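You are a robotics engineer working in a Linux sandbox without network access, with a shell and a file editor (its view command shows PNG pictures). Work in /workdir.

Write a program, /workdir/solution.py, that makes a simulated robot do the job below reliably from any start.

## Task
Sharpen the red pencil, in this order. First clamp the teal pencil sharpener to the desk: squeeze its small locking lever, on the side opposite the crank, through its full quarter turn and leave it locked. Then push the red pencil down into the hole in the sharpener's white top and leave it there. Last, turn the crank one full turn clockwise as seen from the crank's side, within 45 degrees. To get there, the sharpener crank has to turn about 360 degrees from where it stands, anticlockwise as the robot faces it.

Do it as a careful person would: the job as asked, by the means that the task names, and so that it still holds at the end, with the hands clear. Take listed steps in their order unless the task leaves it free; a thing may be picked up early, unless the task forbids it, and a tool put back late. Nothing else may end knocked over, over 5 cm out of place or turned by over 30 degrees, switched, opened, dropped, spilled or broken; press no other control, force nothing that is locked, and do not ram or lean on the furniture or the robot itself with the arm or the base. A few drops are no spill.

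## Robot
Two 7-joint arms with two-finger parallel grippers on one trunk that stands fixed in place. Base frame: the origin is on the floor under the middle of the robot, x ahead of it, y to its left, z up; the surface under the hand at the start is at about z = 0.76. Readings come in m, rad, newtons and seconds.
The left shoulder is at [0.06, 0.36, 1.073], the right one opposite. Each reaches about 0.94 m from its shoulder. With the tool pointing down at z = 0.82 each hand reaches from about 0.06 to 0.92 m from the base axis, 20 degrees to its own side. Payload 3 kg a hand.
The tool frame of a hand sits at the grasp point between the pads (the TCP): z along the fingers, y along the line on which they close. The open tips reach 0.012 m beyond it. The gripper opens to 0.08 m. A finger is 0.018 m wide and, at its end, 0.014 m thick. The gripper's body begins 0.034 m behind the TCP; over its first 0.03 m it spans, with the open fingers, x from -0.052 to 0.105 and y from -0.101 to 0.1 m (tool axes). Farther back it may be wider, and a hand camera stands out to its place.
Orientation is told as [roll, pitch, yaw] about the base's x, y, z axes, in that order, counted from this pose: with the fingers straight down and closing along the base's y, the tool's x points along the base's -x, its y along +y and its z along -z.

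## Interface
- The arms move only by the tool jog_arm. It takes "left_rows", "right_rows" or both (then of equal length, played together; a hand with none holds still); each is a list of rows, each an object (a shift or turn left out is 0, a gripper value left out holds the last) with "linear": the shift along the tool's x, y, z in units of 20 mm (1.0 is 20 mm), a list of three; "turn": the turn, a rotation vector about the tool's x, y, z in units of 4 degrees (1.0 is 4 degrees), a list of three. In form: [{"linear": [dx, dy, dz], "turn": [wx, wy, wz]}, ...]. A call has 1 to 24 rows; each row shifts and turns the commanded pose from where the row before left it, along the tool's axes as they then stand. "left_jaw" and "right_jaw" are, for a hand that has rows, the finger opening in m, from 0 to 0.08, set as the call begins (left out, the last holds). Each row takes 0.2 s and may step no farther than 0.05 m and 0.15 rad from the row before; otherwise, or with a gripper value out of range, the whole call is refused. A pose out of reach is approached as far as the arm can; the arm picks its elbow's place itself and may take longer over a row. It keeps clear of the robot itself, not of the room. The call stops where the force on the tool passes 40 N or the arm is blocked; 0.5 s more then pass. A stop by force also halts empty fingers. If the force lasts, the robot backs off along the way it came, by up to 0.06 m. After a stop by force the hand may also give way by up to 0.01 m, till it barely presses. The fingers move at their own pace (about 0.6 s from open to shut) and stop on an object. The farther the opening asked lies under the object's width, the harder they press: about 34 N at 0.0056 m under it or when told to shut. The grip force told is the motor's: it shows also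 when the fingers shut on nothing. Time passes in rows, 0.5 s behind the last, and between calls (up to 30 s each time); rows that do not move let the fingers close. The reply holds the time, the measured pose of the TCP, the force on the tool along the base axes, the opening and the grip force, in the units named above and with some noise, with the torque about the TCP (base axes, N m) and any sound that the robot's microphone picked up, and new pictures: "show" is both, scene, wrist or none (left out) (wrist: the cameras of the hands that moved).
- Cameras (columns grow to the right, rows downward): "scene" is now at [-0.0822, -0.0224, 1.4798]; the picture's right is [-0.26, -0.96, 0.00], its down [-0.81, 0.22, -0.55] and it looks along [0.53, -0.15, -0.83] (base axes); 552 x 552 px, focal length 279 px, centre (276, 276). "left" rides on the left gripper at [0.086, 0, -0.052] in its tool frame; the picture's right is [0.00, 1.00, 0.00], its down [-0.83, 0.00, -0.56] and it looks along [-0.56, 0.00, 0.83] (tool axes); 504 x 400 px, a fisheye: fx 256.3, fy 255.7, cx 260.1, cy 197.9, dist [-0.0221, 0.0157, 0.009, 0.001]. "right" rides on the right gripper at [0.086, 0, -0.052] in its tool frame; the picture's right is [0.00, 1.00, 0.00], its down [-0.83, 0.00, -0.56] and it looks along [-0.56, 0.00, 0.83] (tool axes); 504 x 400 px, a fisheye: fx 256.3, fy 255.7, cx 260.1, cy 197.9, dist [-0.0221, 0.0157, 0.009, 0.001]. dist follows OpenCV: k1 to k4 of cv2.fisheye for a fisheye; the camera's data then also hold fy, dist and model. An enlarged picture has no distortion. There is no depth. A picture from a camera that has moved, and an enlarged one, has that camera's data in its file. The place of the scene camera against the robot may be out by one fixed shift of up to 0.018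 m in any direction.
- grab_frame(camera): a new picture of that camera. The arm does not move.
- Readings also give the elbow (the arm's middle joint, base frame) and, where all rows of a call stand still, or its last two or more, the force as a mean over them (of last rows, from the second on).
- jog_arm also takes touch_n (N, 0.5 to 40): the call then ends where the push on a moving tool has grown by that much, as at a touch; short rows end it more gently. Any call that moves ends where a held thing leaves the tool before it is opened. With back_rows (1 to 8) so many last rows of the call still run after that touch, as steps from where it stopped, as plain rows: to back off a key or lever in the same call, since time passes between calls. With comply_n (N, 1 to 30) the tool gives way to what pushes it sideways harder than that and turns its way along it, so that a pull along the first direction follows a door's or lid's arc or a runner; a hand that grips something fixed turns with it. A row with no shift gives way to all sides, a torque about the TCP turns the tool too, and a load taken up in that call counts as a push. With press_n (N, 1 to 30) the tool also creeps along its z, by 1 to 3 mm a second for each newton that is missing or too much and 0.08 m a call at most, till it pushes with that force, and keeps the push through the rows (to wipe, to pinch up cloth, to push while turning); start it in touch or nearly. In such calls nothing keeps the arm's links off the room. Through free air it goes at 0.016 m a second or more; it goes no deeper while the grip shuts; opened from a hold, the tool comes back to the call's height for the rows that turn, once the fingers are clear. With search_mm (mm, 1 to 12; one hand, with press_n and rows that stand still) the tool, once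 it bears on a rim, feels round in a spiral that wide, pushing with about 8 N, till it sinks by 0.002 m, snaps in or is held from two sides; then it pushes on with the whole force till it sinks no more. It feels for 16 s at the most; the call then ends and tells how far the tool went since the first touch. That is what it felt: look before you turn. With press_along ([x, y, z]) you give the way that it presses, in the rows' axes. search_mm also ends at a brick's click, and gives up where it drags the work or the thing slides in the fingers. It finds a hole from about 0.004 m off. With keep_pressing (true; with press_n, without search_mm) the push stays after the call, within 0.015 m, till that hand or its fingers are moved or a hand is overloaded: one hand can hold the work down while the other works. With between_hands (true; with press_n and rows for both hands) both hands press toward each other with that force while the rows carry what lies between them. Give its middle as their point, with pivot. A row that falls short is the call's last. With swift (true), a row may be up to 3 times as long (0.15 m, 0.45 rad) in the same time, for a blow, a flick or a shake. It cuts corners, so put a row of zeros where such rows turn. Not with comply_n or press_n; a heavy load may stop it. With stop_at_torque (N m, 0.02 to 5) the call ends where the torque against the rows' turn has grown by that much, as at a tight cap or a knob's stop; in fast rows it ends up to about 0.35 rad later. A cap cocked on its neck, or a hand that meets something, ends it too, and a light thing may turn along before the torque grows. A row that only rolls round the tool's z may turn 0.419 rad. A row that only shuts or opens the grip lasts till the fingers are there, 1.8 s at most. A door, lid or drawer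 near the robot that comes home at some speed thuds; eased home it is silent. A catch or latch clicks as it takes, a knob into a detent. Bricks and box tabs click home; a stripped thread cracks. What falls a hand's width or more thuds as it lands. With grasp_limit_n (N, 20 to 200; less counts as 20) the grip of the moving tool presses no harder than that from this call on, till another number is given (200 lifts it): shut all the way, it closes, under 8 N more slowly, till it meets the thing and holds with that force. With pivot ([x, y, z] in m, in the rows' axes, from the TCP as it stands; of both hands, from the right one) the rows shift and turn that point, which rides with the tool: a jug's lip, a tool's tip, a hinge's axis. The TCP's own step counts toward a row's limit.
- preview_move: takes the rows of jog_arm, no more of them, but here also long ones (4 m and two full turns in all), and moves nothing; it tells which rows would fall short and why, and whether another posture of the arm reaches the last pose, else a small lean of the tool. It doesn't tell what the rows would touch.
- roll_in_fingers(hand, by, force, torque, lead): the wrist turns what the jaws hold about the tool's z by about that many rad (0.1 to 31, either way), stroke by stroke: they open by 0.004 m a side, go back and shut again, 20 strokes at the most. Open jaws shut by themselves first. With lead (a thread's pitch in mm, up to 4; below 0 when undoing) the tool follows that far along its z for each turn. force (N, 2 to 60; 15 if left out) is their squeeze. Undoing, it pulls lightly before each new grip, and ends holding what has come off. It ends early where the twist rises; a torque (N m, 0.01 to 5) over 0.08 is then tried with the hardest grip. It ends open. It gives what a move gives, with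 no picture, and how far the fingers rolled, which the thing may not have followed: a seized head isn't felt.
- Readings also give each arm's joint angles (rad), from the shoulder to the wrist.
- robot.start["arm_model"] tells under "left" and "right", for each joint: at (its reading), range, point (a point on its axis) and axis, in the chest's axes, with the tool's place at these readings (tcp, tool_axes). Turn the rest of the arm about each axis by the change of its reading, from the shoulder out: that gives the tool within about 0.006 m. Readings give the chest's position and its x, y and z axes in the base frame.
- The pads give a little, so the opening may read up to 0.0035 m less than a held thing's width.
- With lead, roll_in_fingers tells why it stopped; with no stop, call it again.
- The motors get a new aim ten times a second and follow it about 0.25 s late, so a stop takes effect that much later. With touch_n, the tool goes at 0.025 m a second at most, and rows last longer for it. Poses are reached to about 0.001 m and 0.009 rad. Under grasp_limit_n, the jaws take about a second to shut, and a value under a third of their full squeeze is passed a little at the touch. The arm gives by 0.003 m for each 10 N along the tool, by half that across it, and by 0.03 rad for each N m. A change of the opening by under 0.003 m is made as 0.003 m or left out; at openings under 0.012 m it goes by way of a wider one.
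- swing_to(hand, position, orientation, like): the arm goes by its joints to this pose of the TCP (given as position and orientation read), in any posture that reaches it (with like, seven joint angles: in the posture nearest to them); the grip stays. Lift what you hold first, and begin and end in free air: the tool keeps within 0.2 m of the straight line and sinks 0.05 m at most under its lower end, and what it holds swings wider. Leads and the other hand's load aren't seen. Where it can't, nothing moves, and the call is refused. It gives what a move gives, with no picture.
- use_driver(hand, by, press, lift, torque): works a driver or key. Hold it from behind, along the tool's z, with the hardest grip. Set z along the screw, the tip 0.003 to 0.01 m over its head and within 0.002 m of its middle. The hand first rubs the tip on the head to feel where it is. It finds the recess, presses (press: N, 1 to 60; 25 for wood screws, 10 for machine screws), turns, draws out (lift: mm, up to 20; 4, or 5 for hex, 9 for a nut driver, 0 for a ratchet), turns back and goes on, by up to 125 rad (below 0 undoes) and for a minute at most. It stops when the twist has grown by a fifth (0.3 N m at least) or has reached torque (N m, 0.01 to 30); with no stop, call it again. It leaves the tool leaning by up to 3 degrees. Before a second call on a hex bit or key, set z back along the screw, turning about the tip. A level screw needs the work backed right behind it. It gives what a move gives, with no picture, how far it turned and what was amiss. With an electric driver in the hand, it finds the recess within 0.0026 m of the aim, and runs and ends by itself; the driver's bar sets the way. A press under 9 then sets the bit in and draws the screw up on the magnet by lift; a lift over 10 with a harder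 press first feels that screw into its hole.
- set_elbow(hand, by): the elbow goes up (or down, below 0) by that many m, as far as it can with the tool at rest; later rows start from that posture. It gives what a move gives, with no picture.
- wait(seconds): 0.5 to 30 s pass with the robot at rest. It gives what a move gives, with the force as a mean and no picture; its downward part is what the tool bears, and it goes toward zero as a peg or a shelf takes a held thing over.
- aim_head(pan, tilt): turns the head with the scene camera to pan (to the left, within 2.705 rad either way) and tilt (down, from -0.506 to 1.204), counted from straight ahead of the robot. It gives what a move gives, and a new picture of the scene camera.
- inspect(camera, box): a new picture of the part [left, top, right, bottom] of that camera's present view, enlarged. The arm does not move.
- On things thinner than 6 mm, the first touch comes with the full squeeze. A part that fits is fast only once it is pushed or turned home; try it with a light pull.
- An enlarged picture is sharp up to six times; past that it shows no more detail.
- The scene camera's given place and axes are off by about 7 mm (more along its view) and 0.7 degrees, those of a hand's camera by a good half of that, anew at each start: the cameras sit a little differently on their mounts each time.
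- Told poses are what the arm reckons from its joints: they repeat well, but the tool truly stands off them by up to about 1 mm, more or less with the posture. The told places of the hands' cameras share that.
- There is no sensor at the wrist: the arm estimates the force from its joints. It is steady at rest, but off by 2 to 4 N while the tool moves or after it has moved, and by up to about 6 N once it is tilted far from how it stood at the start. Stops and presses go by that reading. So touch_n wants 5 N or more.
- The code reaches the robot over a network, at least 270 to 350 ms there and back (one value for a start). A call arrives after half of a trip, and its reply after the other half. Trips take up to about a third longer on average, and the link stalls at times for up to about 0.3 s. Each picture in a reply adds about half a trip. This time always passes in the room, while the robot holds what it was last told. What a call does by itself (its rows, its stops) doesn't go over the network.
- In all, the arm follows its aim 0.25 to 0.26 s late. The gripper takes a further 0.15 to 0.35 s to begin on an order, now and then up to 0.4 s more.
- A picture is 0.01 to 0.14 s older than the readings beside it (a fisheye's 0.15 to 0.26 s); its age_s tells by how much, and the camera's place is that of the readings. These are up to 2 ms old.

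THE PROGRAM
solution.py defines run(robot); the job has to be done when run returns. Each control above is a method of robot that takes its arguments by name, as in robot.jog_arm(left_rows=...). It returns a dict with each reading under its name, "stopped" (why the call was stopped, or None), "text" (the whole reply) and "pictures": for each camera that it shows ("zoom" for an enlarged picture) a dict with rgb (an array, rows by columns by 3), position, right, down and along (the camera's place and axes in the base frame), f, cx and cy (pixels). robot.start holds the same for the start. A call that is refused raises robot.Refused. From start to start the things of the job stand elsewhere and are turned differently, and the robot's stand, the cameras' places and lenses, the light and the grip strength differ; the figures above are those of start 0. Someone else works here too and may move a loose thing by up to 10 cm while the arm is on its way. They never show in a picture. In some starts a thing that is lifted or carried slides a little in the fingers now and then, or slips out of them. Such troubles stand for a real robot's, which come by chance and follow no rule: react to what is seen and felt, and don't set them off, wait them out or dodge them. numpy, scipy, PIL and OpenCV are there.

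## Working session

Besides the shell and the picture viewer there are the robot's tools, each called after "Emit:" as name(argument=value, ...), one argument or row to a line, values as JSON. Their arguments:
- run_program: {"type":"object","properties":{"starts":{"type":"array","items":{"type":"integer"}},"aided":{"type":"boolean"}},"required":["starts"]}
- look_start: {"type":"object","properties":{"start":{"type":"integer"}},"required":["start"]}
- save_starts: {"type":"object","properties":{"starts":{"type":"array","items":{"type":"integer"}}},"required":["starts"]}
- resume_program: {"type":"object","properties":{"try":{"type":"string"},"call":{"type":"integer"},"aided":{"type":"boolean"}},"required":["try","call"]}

Start 0 reads:
time_s: 0.0
left_position: [0.5229, 0.1564, 1.057]
left_orientation: [0.0, 0.0, 0.0]
left_contact_force: [0.0, 0.0, 0.0]
left_ft_torque: [0.0, 0.0, 0.0]
left_grip_width: 0.08
left_grasp_force: 0.1
left_joint angles: [0.328, -0.11, 0.086, 2.234, 0.01, 1.016, 0.407]
left_elbow: [0.102, 0.338, 1.3961]
right_position: [0.5603, -0.3435, 1.0693]
right_orientation: [0.0, 0.001, -0.002]
right_contact_force: [0.0, 0.0, 0.0]
right_ft_torque: [0.0, 0.0, 0.0]
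right_grip_width: 0.08
right_grasp_force: 0.1
right_joint angles: [0.033, -0.134, 0.0, 2.231, 0.0, 1.049, 0.033]
right_elbow: [0.0991, -0.359, 1.3971]
chest position: [0.0002, -0.0, 1.0728]
chest axes: [[1.0, 0.0, 0.0], [0.0, 1.0, 0.0], [0.0, 0.0, 1.0]]
head pan, tilt: [-0.267, 0.988]
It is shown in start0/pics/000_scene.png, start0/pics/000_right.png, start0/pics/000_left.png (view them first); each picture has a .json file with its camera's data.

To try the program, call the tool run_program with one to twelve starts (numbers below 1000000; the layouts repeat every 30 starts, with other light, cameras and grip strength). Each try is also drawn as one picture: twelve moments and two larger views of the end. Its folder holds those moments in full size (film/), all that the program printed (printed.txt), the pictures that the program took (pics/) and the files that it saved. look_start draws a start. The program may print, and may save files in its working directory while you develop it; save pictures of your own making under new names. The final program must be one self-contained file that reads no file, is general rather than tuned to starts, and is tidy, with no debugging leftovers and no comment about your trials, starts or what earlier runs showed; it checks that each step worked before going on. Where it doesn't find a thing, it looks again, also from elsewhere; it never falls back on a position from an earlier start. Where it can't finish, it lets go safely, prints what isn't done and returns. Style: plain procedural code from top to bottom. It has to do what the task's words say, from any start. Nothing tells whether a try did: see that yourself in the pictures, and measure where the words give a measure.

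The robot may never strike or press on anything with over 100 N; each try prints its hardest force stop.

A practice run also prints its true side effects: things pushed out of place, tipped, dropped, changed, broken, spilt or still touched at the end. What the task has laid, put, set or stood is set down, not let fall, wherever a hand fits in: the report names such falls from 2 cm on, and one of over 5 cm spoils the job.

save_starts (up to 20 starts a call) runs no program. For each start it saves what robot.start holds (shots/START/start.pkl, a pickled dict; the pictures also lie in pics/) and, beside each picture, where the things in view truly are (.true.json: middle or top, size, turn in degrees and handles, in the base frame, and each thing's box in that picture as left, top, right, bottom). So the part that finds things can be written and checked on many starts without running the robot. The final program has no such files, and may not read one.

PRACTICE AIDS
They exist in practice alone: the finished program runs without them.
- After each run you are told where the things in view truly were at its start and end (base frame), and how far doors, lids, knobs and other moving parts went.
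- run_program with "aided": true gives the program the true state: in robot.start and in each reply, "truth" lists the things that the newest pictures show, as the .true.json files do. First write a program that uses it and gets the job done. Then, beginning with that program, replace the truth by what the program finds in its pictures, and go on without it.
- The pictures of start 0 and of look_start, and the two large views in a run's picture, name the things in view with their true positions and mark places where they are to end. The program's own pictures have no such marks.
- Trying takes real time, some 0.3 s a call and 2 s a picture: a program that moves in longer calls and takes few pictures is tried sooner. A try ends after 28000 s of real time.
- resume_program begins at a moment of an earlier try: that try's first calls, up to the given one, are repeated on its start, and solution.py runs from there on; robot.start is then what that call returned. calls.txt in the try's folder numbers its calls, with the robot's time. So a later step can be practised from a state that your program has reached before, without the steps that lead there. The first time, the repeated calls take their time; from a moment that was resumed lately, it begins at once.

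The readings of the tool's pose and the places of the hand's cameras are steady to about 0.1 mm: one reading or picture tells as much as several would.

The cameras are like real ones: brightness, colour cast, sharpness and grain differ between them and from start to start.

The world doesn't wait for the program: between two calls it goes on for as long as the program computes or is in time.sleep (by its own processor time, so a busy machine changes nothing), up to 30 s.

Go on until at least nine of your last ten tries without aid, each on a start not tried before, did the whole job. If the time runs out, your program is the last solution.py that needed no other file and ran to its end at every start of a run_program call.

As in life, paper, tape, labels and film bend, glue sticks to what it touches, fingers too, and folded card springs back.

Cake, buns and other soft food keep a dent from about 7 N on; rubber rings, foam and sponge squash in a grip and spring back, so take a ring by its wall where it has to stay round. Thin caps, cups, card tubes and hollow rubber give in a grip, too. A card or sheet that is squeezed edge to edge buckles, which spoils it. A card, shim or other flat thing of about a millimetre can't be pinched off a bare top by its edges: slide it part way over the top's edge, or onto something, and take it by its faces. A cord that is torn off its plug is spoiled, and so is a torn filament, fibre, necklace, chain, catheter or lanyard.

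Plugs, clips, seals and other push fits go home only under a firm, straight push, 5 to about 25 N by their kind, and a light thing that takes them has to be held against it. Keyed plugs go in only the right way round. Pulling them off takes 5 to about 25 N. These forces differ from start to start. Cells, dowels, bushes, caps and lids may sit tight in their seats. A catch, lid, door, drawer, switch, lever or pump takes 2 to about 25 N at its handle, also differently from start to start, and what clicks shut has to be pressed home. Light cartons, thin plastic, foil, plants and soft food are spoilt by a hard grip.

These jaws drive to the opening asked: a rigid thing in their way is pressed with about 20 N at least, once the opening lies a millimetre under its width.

```bash
cd /workdir; ls -laR . | head -50; cat start0/pics/*.json; nproc; python3 -c "import cv2, scipy, numpy; print(cv2.__version__, scipy.__version__, numpy.__version__)"; pip list 2>/dev/null
```

```text
.:
total 16
drwxr-xr-x  4 agent agent 4096 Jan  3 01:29 .
drwxr-xr-x 22 root  root  4096 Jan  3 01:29 ..
drwxr-xr-x  2 agent agent 4096 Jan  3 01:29 pics
drwxr-xr-x  3 agent agent 4096 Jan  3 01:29 start0

./pics:
total 8
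drwxr-xr-x 2 agent agent 4096 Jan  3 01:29 .
drwxr-xr-x 4 agent agent 4096 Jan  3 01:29 ..

./start0:
total 12
drwxr-xr-x 3 agent agent 4096 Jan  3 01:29 .
drwxr-xr-x 4 agent agent 4096 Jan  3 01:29 ..
drwxr-xr-x 2 agent agent 4096 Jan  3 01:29 pics

./start0/pics:
total 1136
drwxr-xr-x 2 agent agent   4096 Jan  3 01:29 .
drwxr-xr-x 3 agent agent   4096 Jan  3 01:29 ..
-rw-r--r-- 1 agent agent    270 Jan  1  1970 000_left.json
-rw-r--r-- 1 agent agent 315343 Jan  1  1970 000_left.png
-rw-r--r-- 1 agent agent    268 Jan  1  1970 000_right.json
-rw-r--r-- 1 agent agent 307817 Jan  1  1970 000_right.png
-rw-r--r-- 1 agent agent    200 Jan  1  1970 000_scene.json
-rw-r--r-- 1 agent agent 514228 Jan  1  1970 000_scene.png
{"position": [0.4371, 0.1556, 1.1088], "right": [0.0018, 1.0, 0.0007], "down": [0.8269, -0.0019, 0.5624], "along": [0.5624, -0.0005, -0.8269], "f": 256.3, "cx": 260.1, "cy": 197.9, "fy": 255.7, "dist": [-0.0221, 0.0157, 0.009, 0.001], "model": "fisheye", "age_s": 0.213}{"position": [0.4736, -0.3423, 1.1216], "right": [0.002, 1.0, 0.001], "down": [0.8283, -0.0023, 0.5604], "along": [0.5604, -0.0002, -0.8283], "f": 256.3, "cx": 260.1, "cy": 197.9, "fy": 255.7, "dist": [-0.0221, 0.0157, 0.009, 0.001], "model": "fisheye", "age_s": 0.17}{"position": [-0.0822, -0.0224, 1.4798], "right": [-0.2633, -0.9647, 0.0], "down": [-0.805, 0.2197, -0.5511], "along": [0.5317, -0.1451, -0.8344], "f": 279.3, "cx": 276.0, "cy": 276.0, "age_s": 0.041}2
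4.12.0 1.16.1 2.3.5
```

View /workdir/start0/pics/000_scene.png

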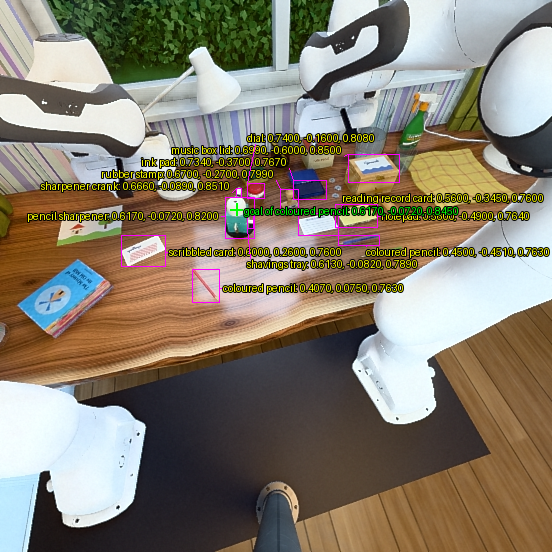

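View /workdir/start0/pics/000_right.png

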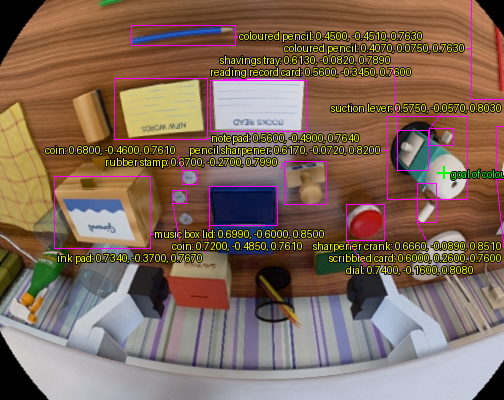

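View /workdir/start0/pics/000_left.png

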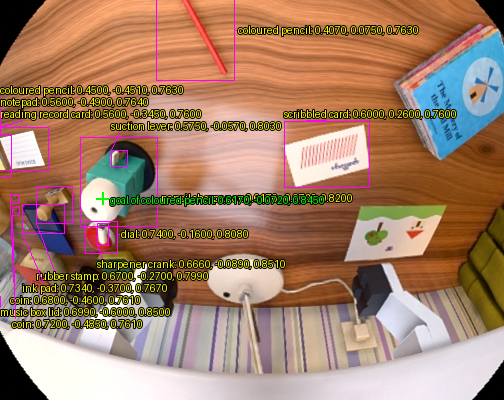

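Emit:
save_starts(
  starts=[0,1,2,3,4,5,6,7,8,9,10,11,12,13,14,15,16,17,18,19],
)

```text
shots/0: start.pkl, pics/000_scene.true.json, pics/000_right.true.json, pics/000_left.true.json
shots/1: start.pkl, pics/000_scene.true.json, pics/000_right.true.json, pics/000_left.true.json
shots/2: start.pkl, pics/000_scene.true.json, pics/000_right.true.json, pics/000_left.true.json
shots/3: start.pkl, pics/000_scene.true.json, pics/000_right.true.json, pics/000_left.true.json
shots/4: start.pkl, pics/000_scene.true.json, pics/000_right.true.json, pics/000_left.true.json
shots/5: start.pkl, pics/000_scene.true.json, pics/000_right.true.json, pics/000_left.true.json
shots/6: start.pkl, pics/000_scene.true.json, pics/000_right.true.json, pics/000_left.true.json
shots/7: start.pkl, pics/000_scene.true.json, pics/000_right.true.json, pics/000_left.true.json
shots/8: start.pkl, pics/000_scene.true.json, pics/000_right.true.json, pics/000_left.true.json
shots/9: start.pkl, pics/000_scene.true.json, pics/000_right.true.json, pics/000_left.true.json
shots/10: start.pkl, pics/000_scene.true.json, pics/000_right.true.json, pics/000_left.true.json
shots/11: start.pkl, pics/000_scene.true.json, pics/000_right.true.json, pics/000_left.true.json
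shots/12: start.pkl, pics/000_scene.true.json, pics/000_right.true.json, pics/000_left.true.json
shots/13: start.pkl, pics/000_scene.true.json, pics/000_right.true.json, pics/000_left.true.json
shots/14: start.pkl, pics/000_scene.true.json, pics/000_right.true.json, pics/000_left.true.json
shots/15: start.pkl, pics/000_scene.true.json, pics/000_right.true.json, pics/000_left.true.json
shots/16: start.pkl, pics/000_scene.true.json, pics/000_right.true.json, pics/000_left.true.json
shots/17: start.pkl, pics/000_scene.true.json, pics/000_right.true.json, pics/000_left.true.json
shots/18: start.pkl, pics/000_scene.true.json, pics/000_right.true.json, pics/000_left.true.json
shots/19: start.pkl, pics/000_scene.true.json, pics/000_right.true.json, pics/000_left.true.json
```

```bash
cd /workdir; ls shots/0 shots/0/pics; cat shots/0/pics/000_scene.true.json; echo; python3 -c "
import pickle
d=pickle.load(open('shots/0/start.pkl','rb'))
for k,v in d.items():
    if k=='pictures':
        for c,p in v.items(): print(c,{a:(b if a!='rgb' else b.shape) for a,b in p.items()})
    else: print(k,':',v)
"
```

```text
shots/0:
pics
start.pkl

shots/0/pics:
000_left.json
000_left.png
000_left.true.json
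000_right.json
000_right.png
000_right.true.json
000_scene.json
000_scene.png
000_scene.true.json
{"time_s": 0.0, "things": [{"name": "suction lever", "centre": [0.575, -0.057, 0.803], "handles": [[0.57, -0.056, 0.814]], "moves": "turns", "axis": [0.95, -0.32, 0.0], "pivot": [0.587, -0.062, 0.782], "now": 0.0, "shut_open": [0.0, 90.0]}, {"name": "coloured pencil", "centre": [0.407, 0.075, 0.763], "size": [0.148, 0.008, 0.007], "yaw": -155.0, "tilt": 0, "foot_top_z": [0.76, 0.767], "box": [192, 269, 219, 302]}, {"name": "sharpener hole", "top": [0.617, -0.072, 0.845], "size": [0.01, 0.01], "yaw": 71.0}, {"name": "sharpener crank", "centre": [0.666, -0.089, 0.851], "handles": [[0.677, -0.093, 0.864]], "moves": "turns", "axis": [-0.95, 0.32, 0.0], "pivot": [0.647, -0.082, 0.828], "now": 0.0, "shut_open": [0.0, 360.0], "box": [236, 188, 241, 197]}, {"name": "reading record card", "centre": [0.56, -0.345, 0.76], "size": [0.127, 0.076, 0.0], "yaw": -90.0, "tilt": 0, "foot_top_z": [0.76, 0.76], "box": [298, 213, 338, 235]}, {"name": "rubber stamp", "centre": [0.67, -0.27, 0.799], "size": [0.062, 0.032, 0.078], "yaw": -78.0, "tilt": 0, "foot_top_z": [0.76, 0.838], "box": [280, 189, 298, 211]}, {"name": "scribbled card", "centre": [0.6, 0.26, 0.76], "corners": [[0.617, 0.332, 0.76], [0.544, 0.309, 0.76], [0.583, 0.188, 0.76], [0.656, 0.211, 0.76]], "top_z": 0.761, "own_corners": [[0.544, 0.309, 0.76], [0.583, 0.188, 0.76], [0.656, 0.211, 0.76], [0.617, 0.332, 0.76]], "lies_open": 1.0, "box": [121, 235, 165, 266]}, {"name": "notepad", "centre": [0.56, -0.49, 0.764], "size": [0.127, 0.076, 0.009], "yaw": -88.0, "tilt": 0, "foot_top_z": [0.76, 0.769], "box": [335, 204, 377, 227]}, {"name": "pencil sharpener", "centre": [0.617, -0.072, 0.82], "size": [0.104, 0.104, 0.12], "yaw": 71.0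, "tilt": 0, "foot_top_z": [0.76, 0.88], "box": [225, 197, 254, 238]}, {"name": "coloured pencil", "centre": [0.45, -0.451, 0.763], "size": [0.148, 0.008, 0.007], "yaw": 90.0, "tilt": 0, "foot_top_z": [0.76, 0.767], "box": [338, 235, 379, 245]}, {"name": "ink pad", "centre": [0.734, -0.37, 0.767], "size": [0.072, 0.11, 0.014], "yaw": 0.0, "tilt": 0, "foot_top_z": [0.76, 0.774], "box": [293, 180, 326, 199]}, {"name": "coin", "centre": [0.68, -0.46, 0.761], "size": [0.024, 0.024, 0.002], "yaw": 0.0, "tilt": 0, "foot_top_z": [0.76, 0.762]}, {"name": "music box lid", "centre": [0.699, -0.6, 0.85], "handles": [[0.637, -0.6, 0.845]], "moves": "turns", "axis": [0.0, 1.0, 0.0], "pivot": [0.756, -0.6, 0.835], "now": -0.0, "shut_open": [0.0, 100.0], "box": [348, 154, 399, 182]}, {"name": "dial", "centre": [0.74, -0.16, 0.808], "moves": "turns", "axis": [0.0, 0.0, -1.0], "pivot": [0.74, -0.16, 0.799], "now": 0.0, "shut_open": [0.0, 355.0], "box": [247, 183, 264, 198]}, {"name": "shavings tray", "centre": [0.613, -0.082, 0.789], "size": [0.078, 0.052, 0.035], "yaw": 71.0, "tilt": 0, "foot_top_z": [0.772, 0.807], "box": [247, 214, 253, 228]}, {"name": "coin", "centre": [0.72, -0.485, 0.761], "size": [0.024, 0.024, 0.002], "yaw": 30.0, "tilt": 0, "foot_top_z": [0.76, 0.762]}]}
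stopped : None
text : time_s: 0.0
left_position: [0.5229, 0.1564, 1.057]
left_orientation: [0.0, 0.0, 0.0]
left_contact_force: [0.0, 0.0, 0.0]
left_ft_torque: [0.0, 0.0, 0.0]
left_grip_width: 0.08
left_grasp_force: 0.1
left_joint angles: [0.328, -0.11, 0.086, 2.234, 0.01, 1.016, 0.407]
left_elbow: [0.102, 0.338, 1.3961]
right_position: [0.5603, -0.3435, 1.0693]
right_orientation: [0.0, 0.001, -0.002]
right_contact_force: [0.0, 0.0, 0.0]
right_ft_torque: [0.0, 0.0, 0.0]
right_grip_width: 0.08
right_grasp_force: 0.1
right_joint angles: [0.033, -0.134, 0.0, 2.231, 0.0, 1.049, 0.033]
right_elbow: [0.0991, -0.359, 1.3971]
chest position: [0.0002, -0.0, 1.0728]
chest axes: [[1.0, 0.0, 0.0], [0.0, 1.0, 0.0], [0.0, 0.0, 1.0]]
head pan, tilt: [-0.267, 0.988]
time_s : 0.0
left_position : [0.5229, 0.1564, 1.057]
left_orientation : [0.0, 0.0, 0.0]
left_contact_force : [0.0, 0.0, 0.0]
left_ft_torque : [0.0, 0.0, 0.0]
left_grip_width : 0.08
left_grasp_force : 0.1
left_joint angles : [0.328, -0.11, 0.086, 2.234, 0.01, 1.016, 0.407]
left_elbow : [0.102, 0.338, 1.3961]
right_position : [0.5603, -0.3435, 1.0693]
right_orientation : [0.0, 0.001, -0.002]
right_contact_force : [0.0, 0.0, 0.0]
right_ft_torque : [0.0, 0.0, 0.0]
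right_grip_width : 0.08
right_grasp_force : 0.1
right_joint angles : [0.033, -0.134, 0.0, 2.231, 0.0, 1.049, 0.033]
right_elbow : [0.0991, -0.359, 1.3971]
chest position : [0.0002, -0.0, 1.0728]
chest axes : [[1.0, 0.0, 0.0], [0.0, 1.0, 0.0], [0.0, 0.0, 1.0]]
head pan, tilt : [-0.267, 0.988]
scene {'position': array([-0.0822, -0.0224,  1.4798]), 'right': array([-0.2633, -0.9647,  0.    ]), 'down': array([-0.805 ,  0.2197, -0.5511]), 'along': array([ 0.5317, -0.1451, -0.8344]), 'f': 279.3, 'cx': 276.0, 'cy': 276.0, 'age_s': 0.041, 'rgb': (552, 552, 3)}
right {'position': array([ 0.4736, -0.3423,  1.1216]), 'right': array([0.002, 1.   , 0.001]), 'down': array([ 0.8283, -0.0023,  0.5604]), 'along': array([ 5.604e-01, -2.000e-04, -8.283e-01]), 'f': 256.3, 'cx': 260.1, 'cy': 197.9, 'fy': 255.7, 'dist': array([-0.0221,  0.0157,  0.009 ,  0.001 ]), 'model': 'fisheye', 'age_s': 0.17, 'rgb': (400, 504, 3)}
left {'position': array([0.4371, 0.1556, 1.1088]), 'right': array([1.8e-03, 1.0e+00, 7.0e-04]), 'down': array([ 0.8269, -0.0019,  0.5624]), 'along': array([ 5.624e-01, -5.000e-04, -8.269e-01]), 'f': 256.3, 'cx': 260.1, 'cy': 197.9, 'fy': 255.7, 'dist': array([-0.0221,  0.0157,  0.009 ,  0.001 ]), 'model': 'fisheye', 'age_s': 0.213, 'rgb': (400, 504, 3)}
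arm_model : {'left': {'at': [0.3276, -0.10943, 0.08517, 2.23437, 0.01082, 1.01578, 0.40579], 'range': [[-2.86234, 2.86234], [-1.72788, 1.72788], [-2.86234, 2.86234], [0.10472, 3.03687], [-2.86234, 2.86234], [-0.57596, 3.12414], [-3.64774, 2.07694]], 'point': [[0.06, 0.36, 0.0], [0.06, 0.36, 0.0], [0.0273, 0.3711, 0.3141], [0.1024, 0.3382, 0.3231], [0.4418, 0.1911, 0.191], [0.4418, 0.1911, 0.191], [0.5227, 0.1563, 0.084]], 'axis': [[0.0, 0.0, -1.0], [0.3218, 0.9468, 0.0], [0.1034, -0.0351, -0.994], [0.4007, 0.9162, 0.0093], [-0.7808, 0.3362, 0.5266], [0.3955, 0.9185, 0.0001], [-0.0004, 0.0001, 1.0]], 'slides': [False, False, False, False, False, False, False], 'tcp': [0.5227, 0.1563, -0.016], 'tool_axes': [[-1.0, 0.0007, -0.0004], [0.0007, 1.0, -0.0001], [0.0004, -0.0001, -1.0]]}, 'right': {'at': [0.03246, -0.13474, 0.00017, 2.22983, 0.0007, 1.04842, 0.03351], 'range': [[-2.86234, 2.86234], [-1.72788, 1.72788], [-2.86234, 2.86234], [0.10472, 3.03687], [-2.86234, 2.86234], [-0.57596, 3.12414], [-3.64774, 2.07694]], 'point': [[0.06, -0.36, 0.0], [0.06, -0.36, 0.0], [0.0176, -0.3614, 0.3131], [0.0993, -0.3587, 0.3242], [0.4728, -0.3465, 0.2034], [0.4728, -0.3465, 0.2034], [0.5606, -0.3436, 0.0962]], 'axis': [[0.0, 0.0, 1.0], [-0.0325, 0.9995, 0.0], [-0.1342, -0.0044, 0.9909], [-0.0327, 0.9995, 0.0], [0.8652, 0.0283, -0.5006], [-0.0323, 0.9995, 0.0006], [-0.0018, 0.0005, -1.0]], 'slides': [False, False, False, False, False, False, False], 'tcp': [0.5604, -0.3435, -0.0038], 'tool_axes': [[-1.0, 0.0012, 0.0018], [0.0012, 1.0, 0.0005], [-0.0018, 0.0005, -1.0]]}}
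```

Emit:
save_starts(
  starts=[20,21,22,23,24,25,26,27,28,29],
)

```text
shots/20: start.pkl, pics/000_scene.true.json, pics/000_right.true.json, pics/000_left.true.json
shots/21: start.pkl, pics/000_scene.true.json, pics/000_right.true.json, pics/000_left.true.json
shots/22: start.pkl, pics/000_scene.true.json, pics/000_right.true.json, pics/000_left.true.json
shots/23: start.pkl, pics/000_scene.true.json, pics/000_right.true.json, pics/000_left.true.json
shots/24: start.pkl, pics/000_scene.true.json, pics/000_right.true.json, pics/000_left.true.json
shots/25: start.pkl, pics/000_scene.true.json, pics/000_right.true.json, pics/000_left.true.json
shots/26: start.pkl, pics/000_scene.true.json, pics/000_right.true.json, pics/000_left.true.json
shots/27: start.pkl, pics/000_scene.true.json, pics/000_right.true.json, pics/000_left.true.json
shots/28: start.pkl, pics/000_scene.true.json, pics/000_right.true.json, pics/000_left.true.json
shots/29: start.pkl, pics/000_scene.true.json, pics/000_right.true.json, pics/000_left.true.json
```

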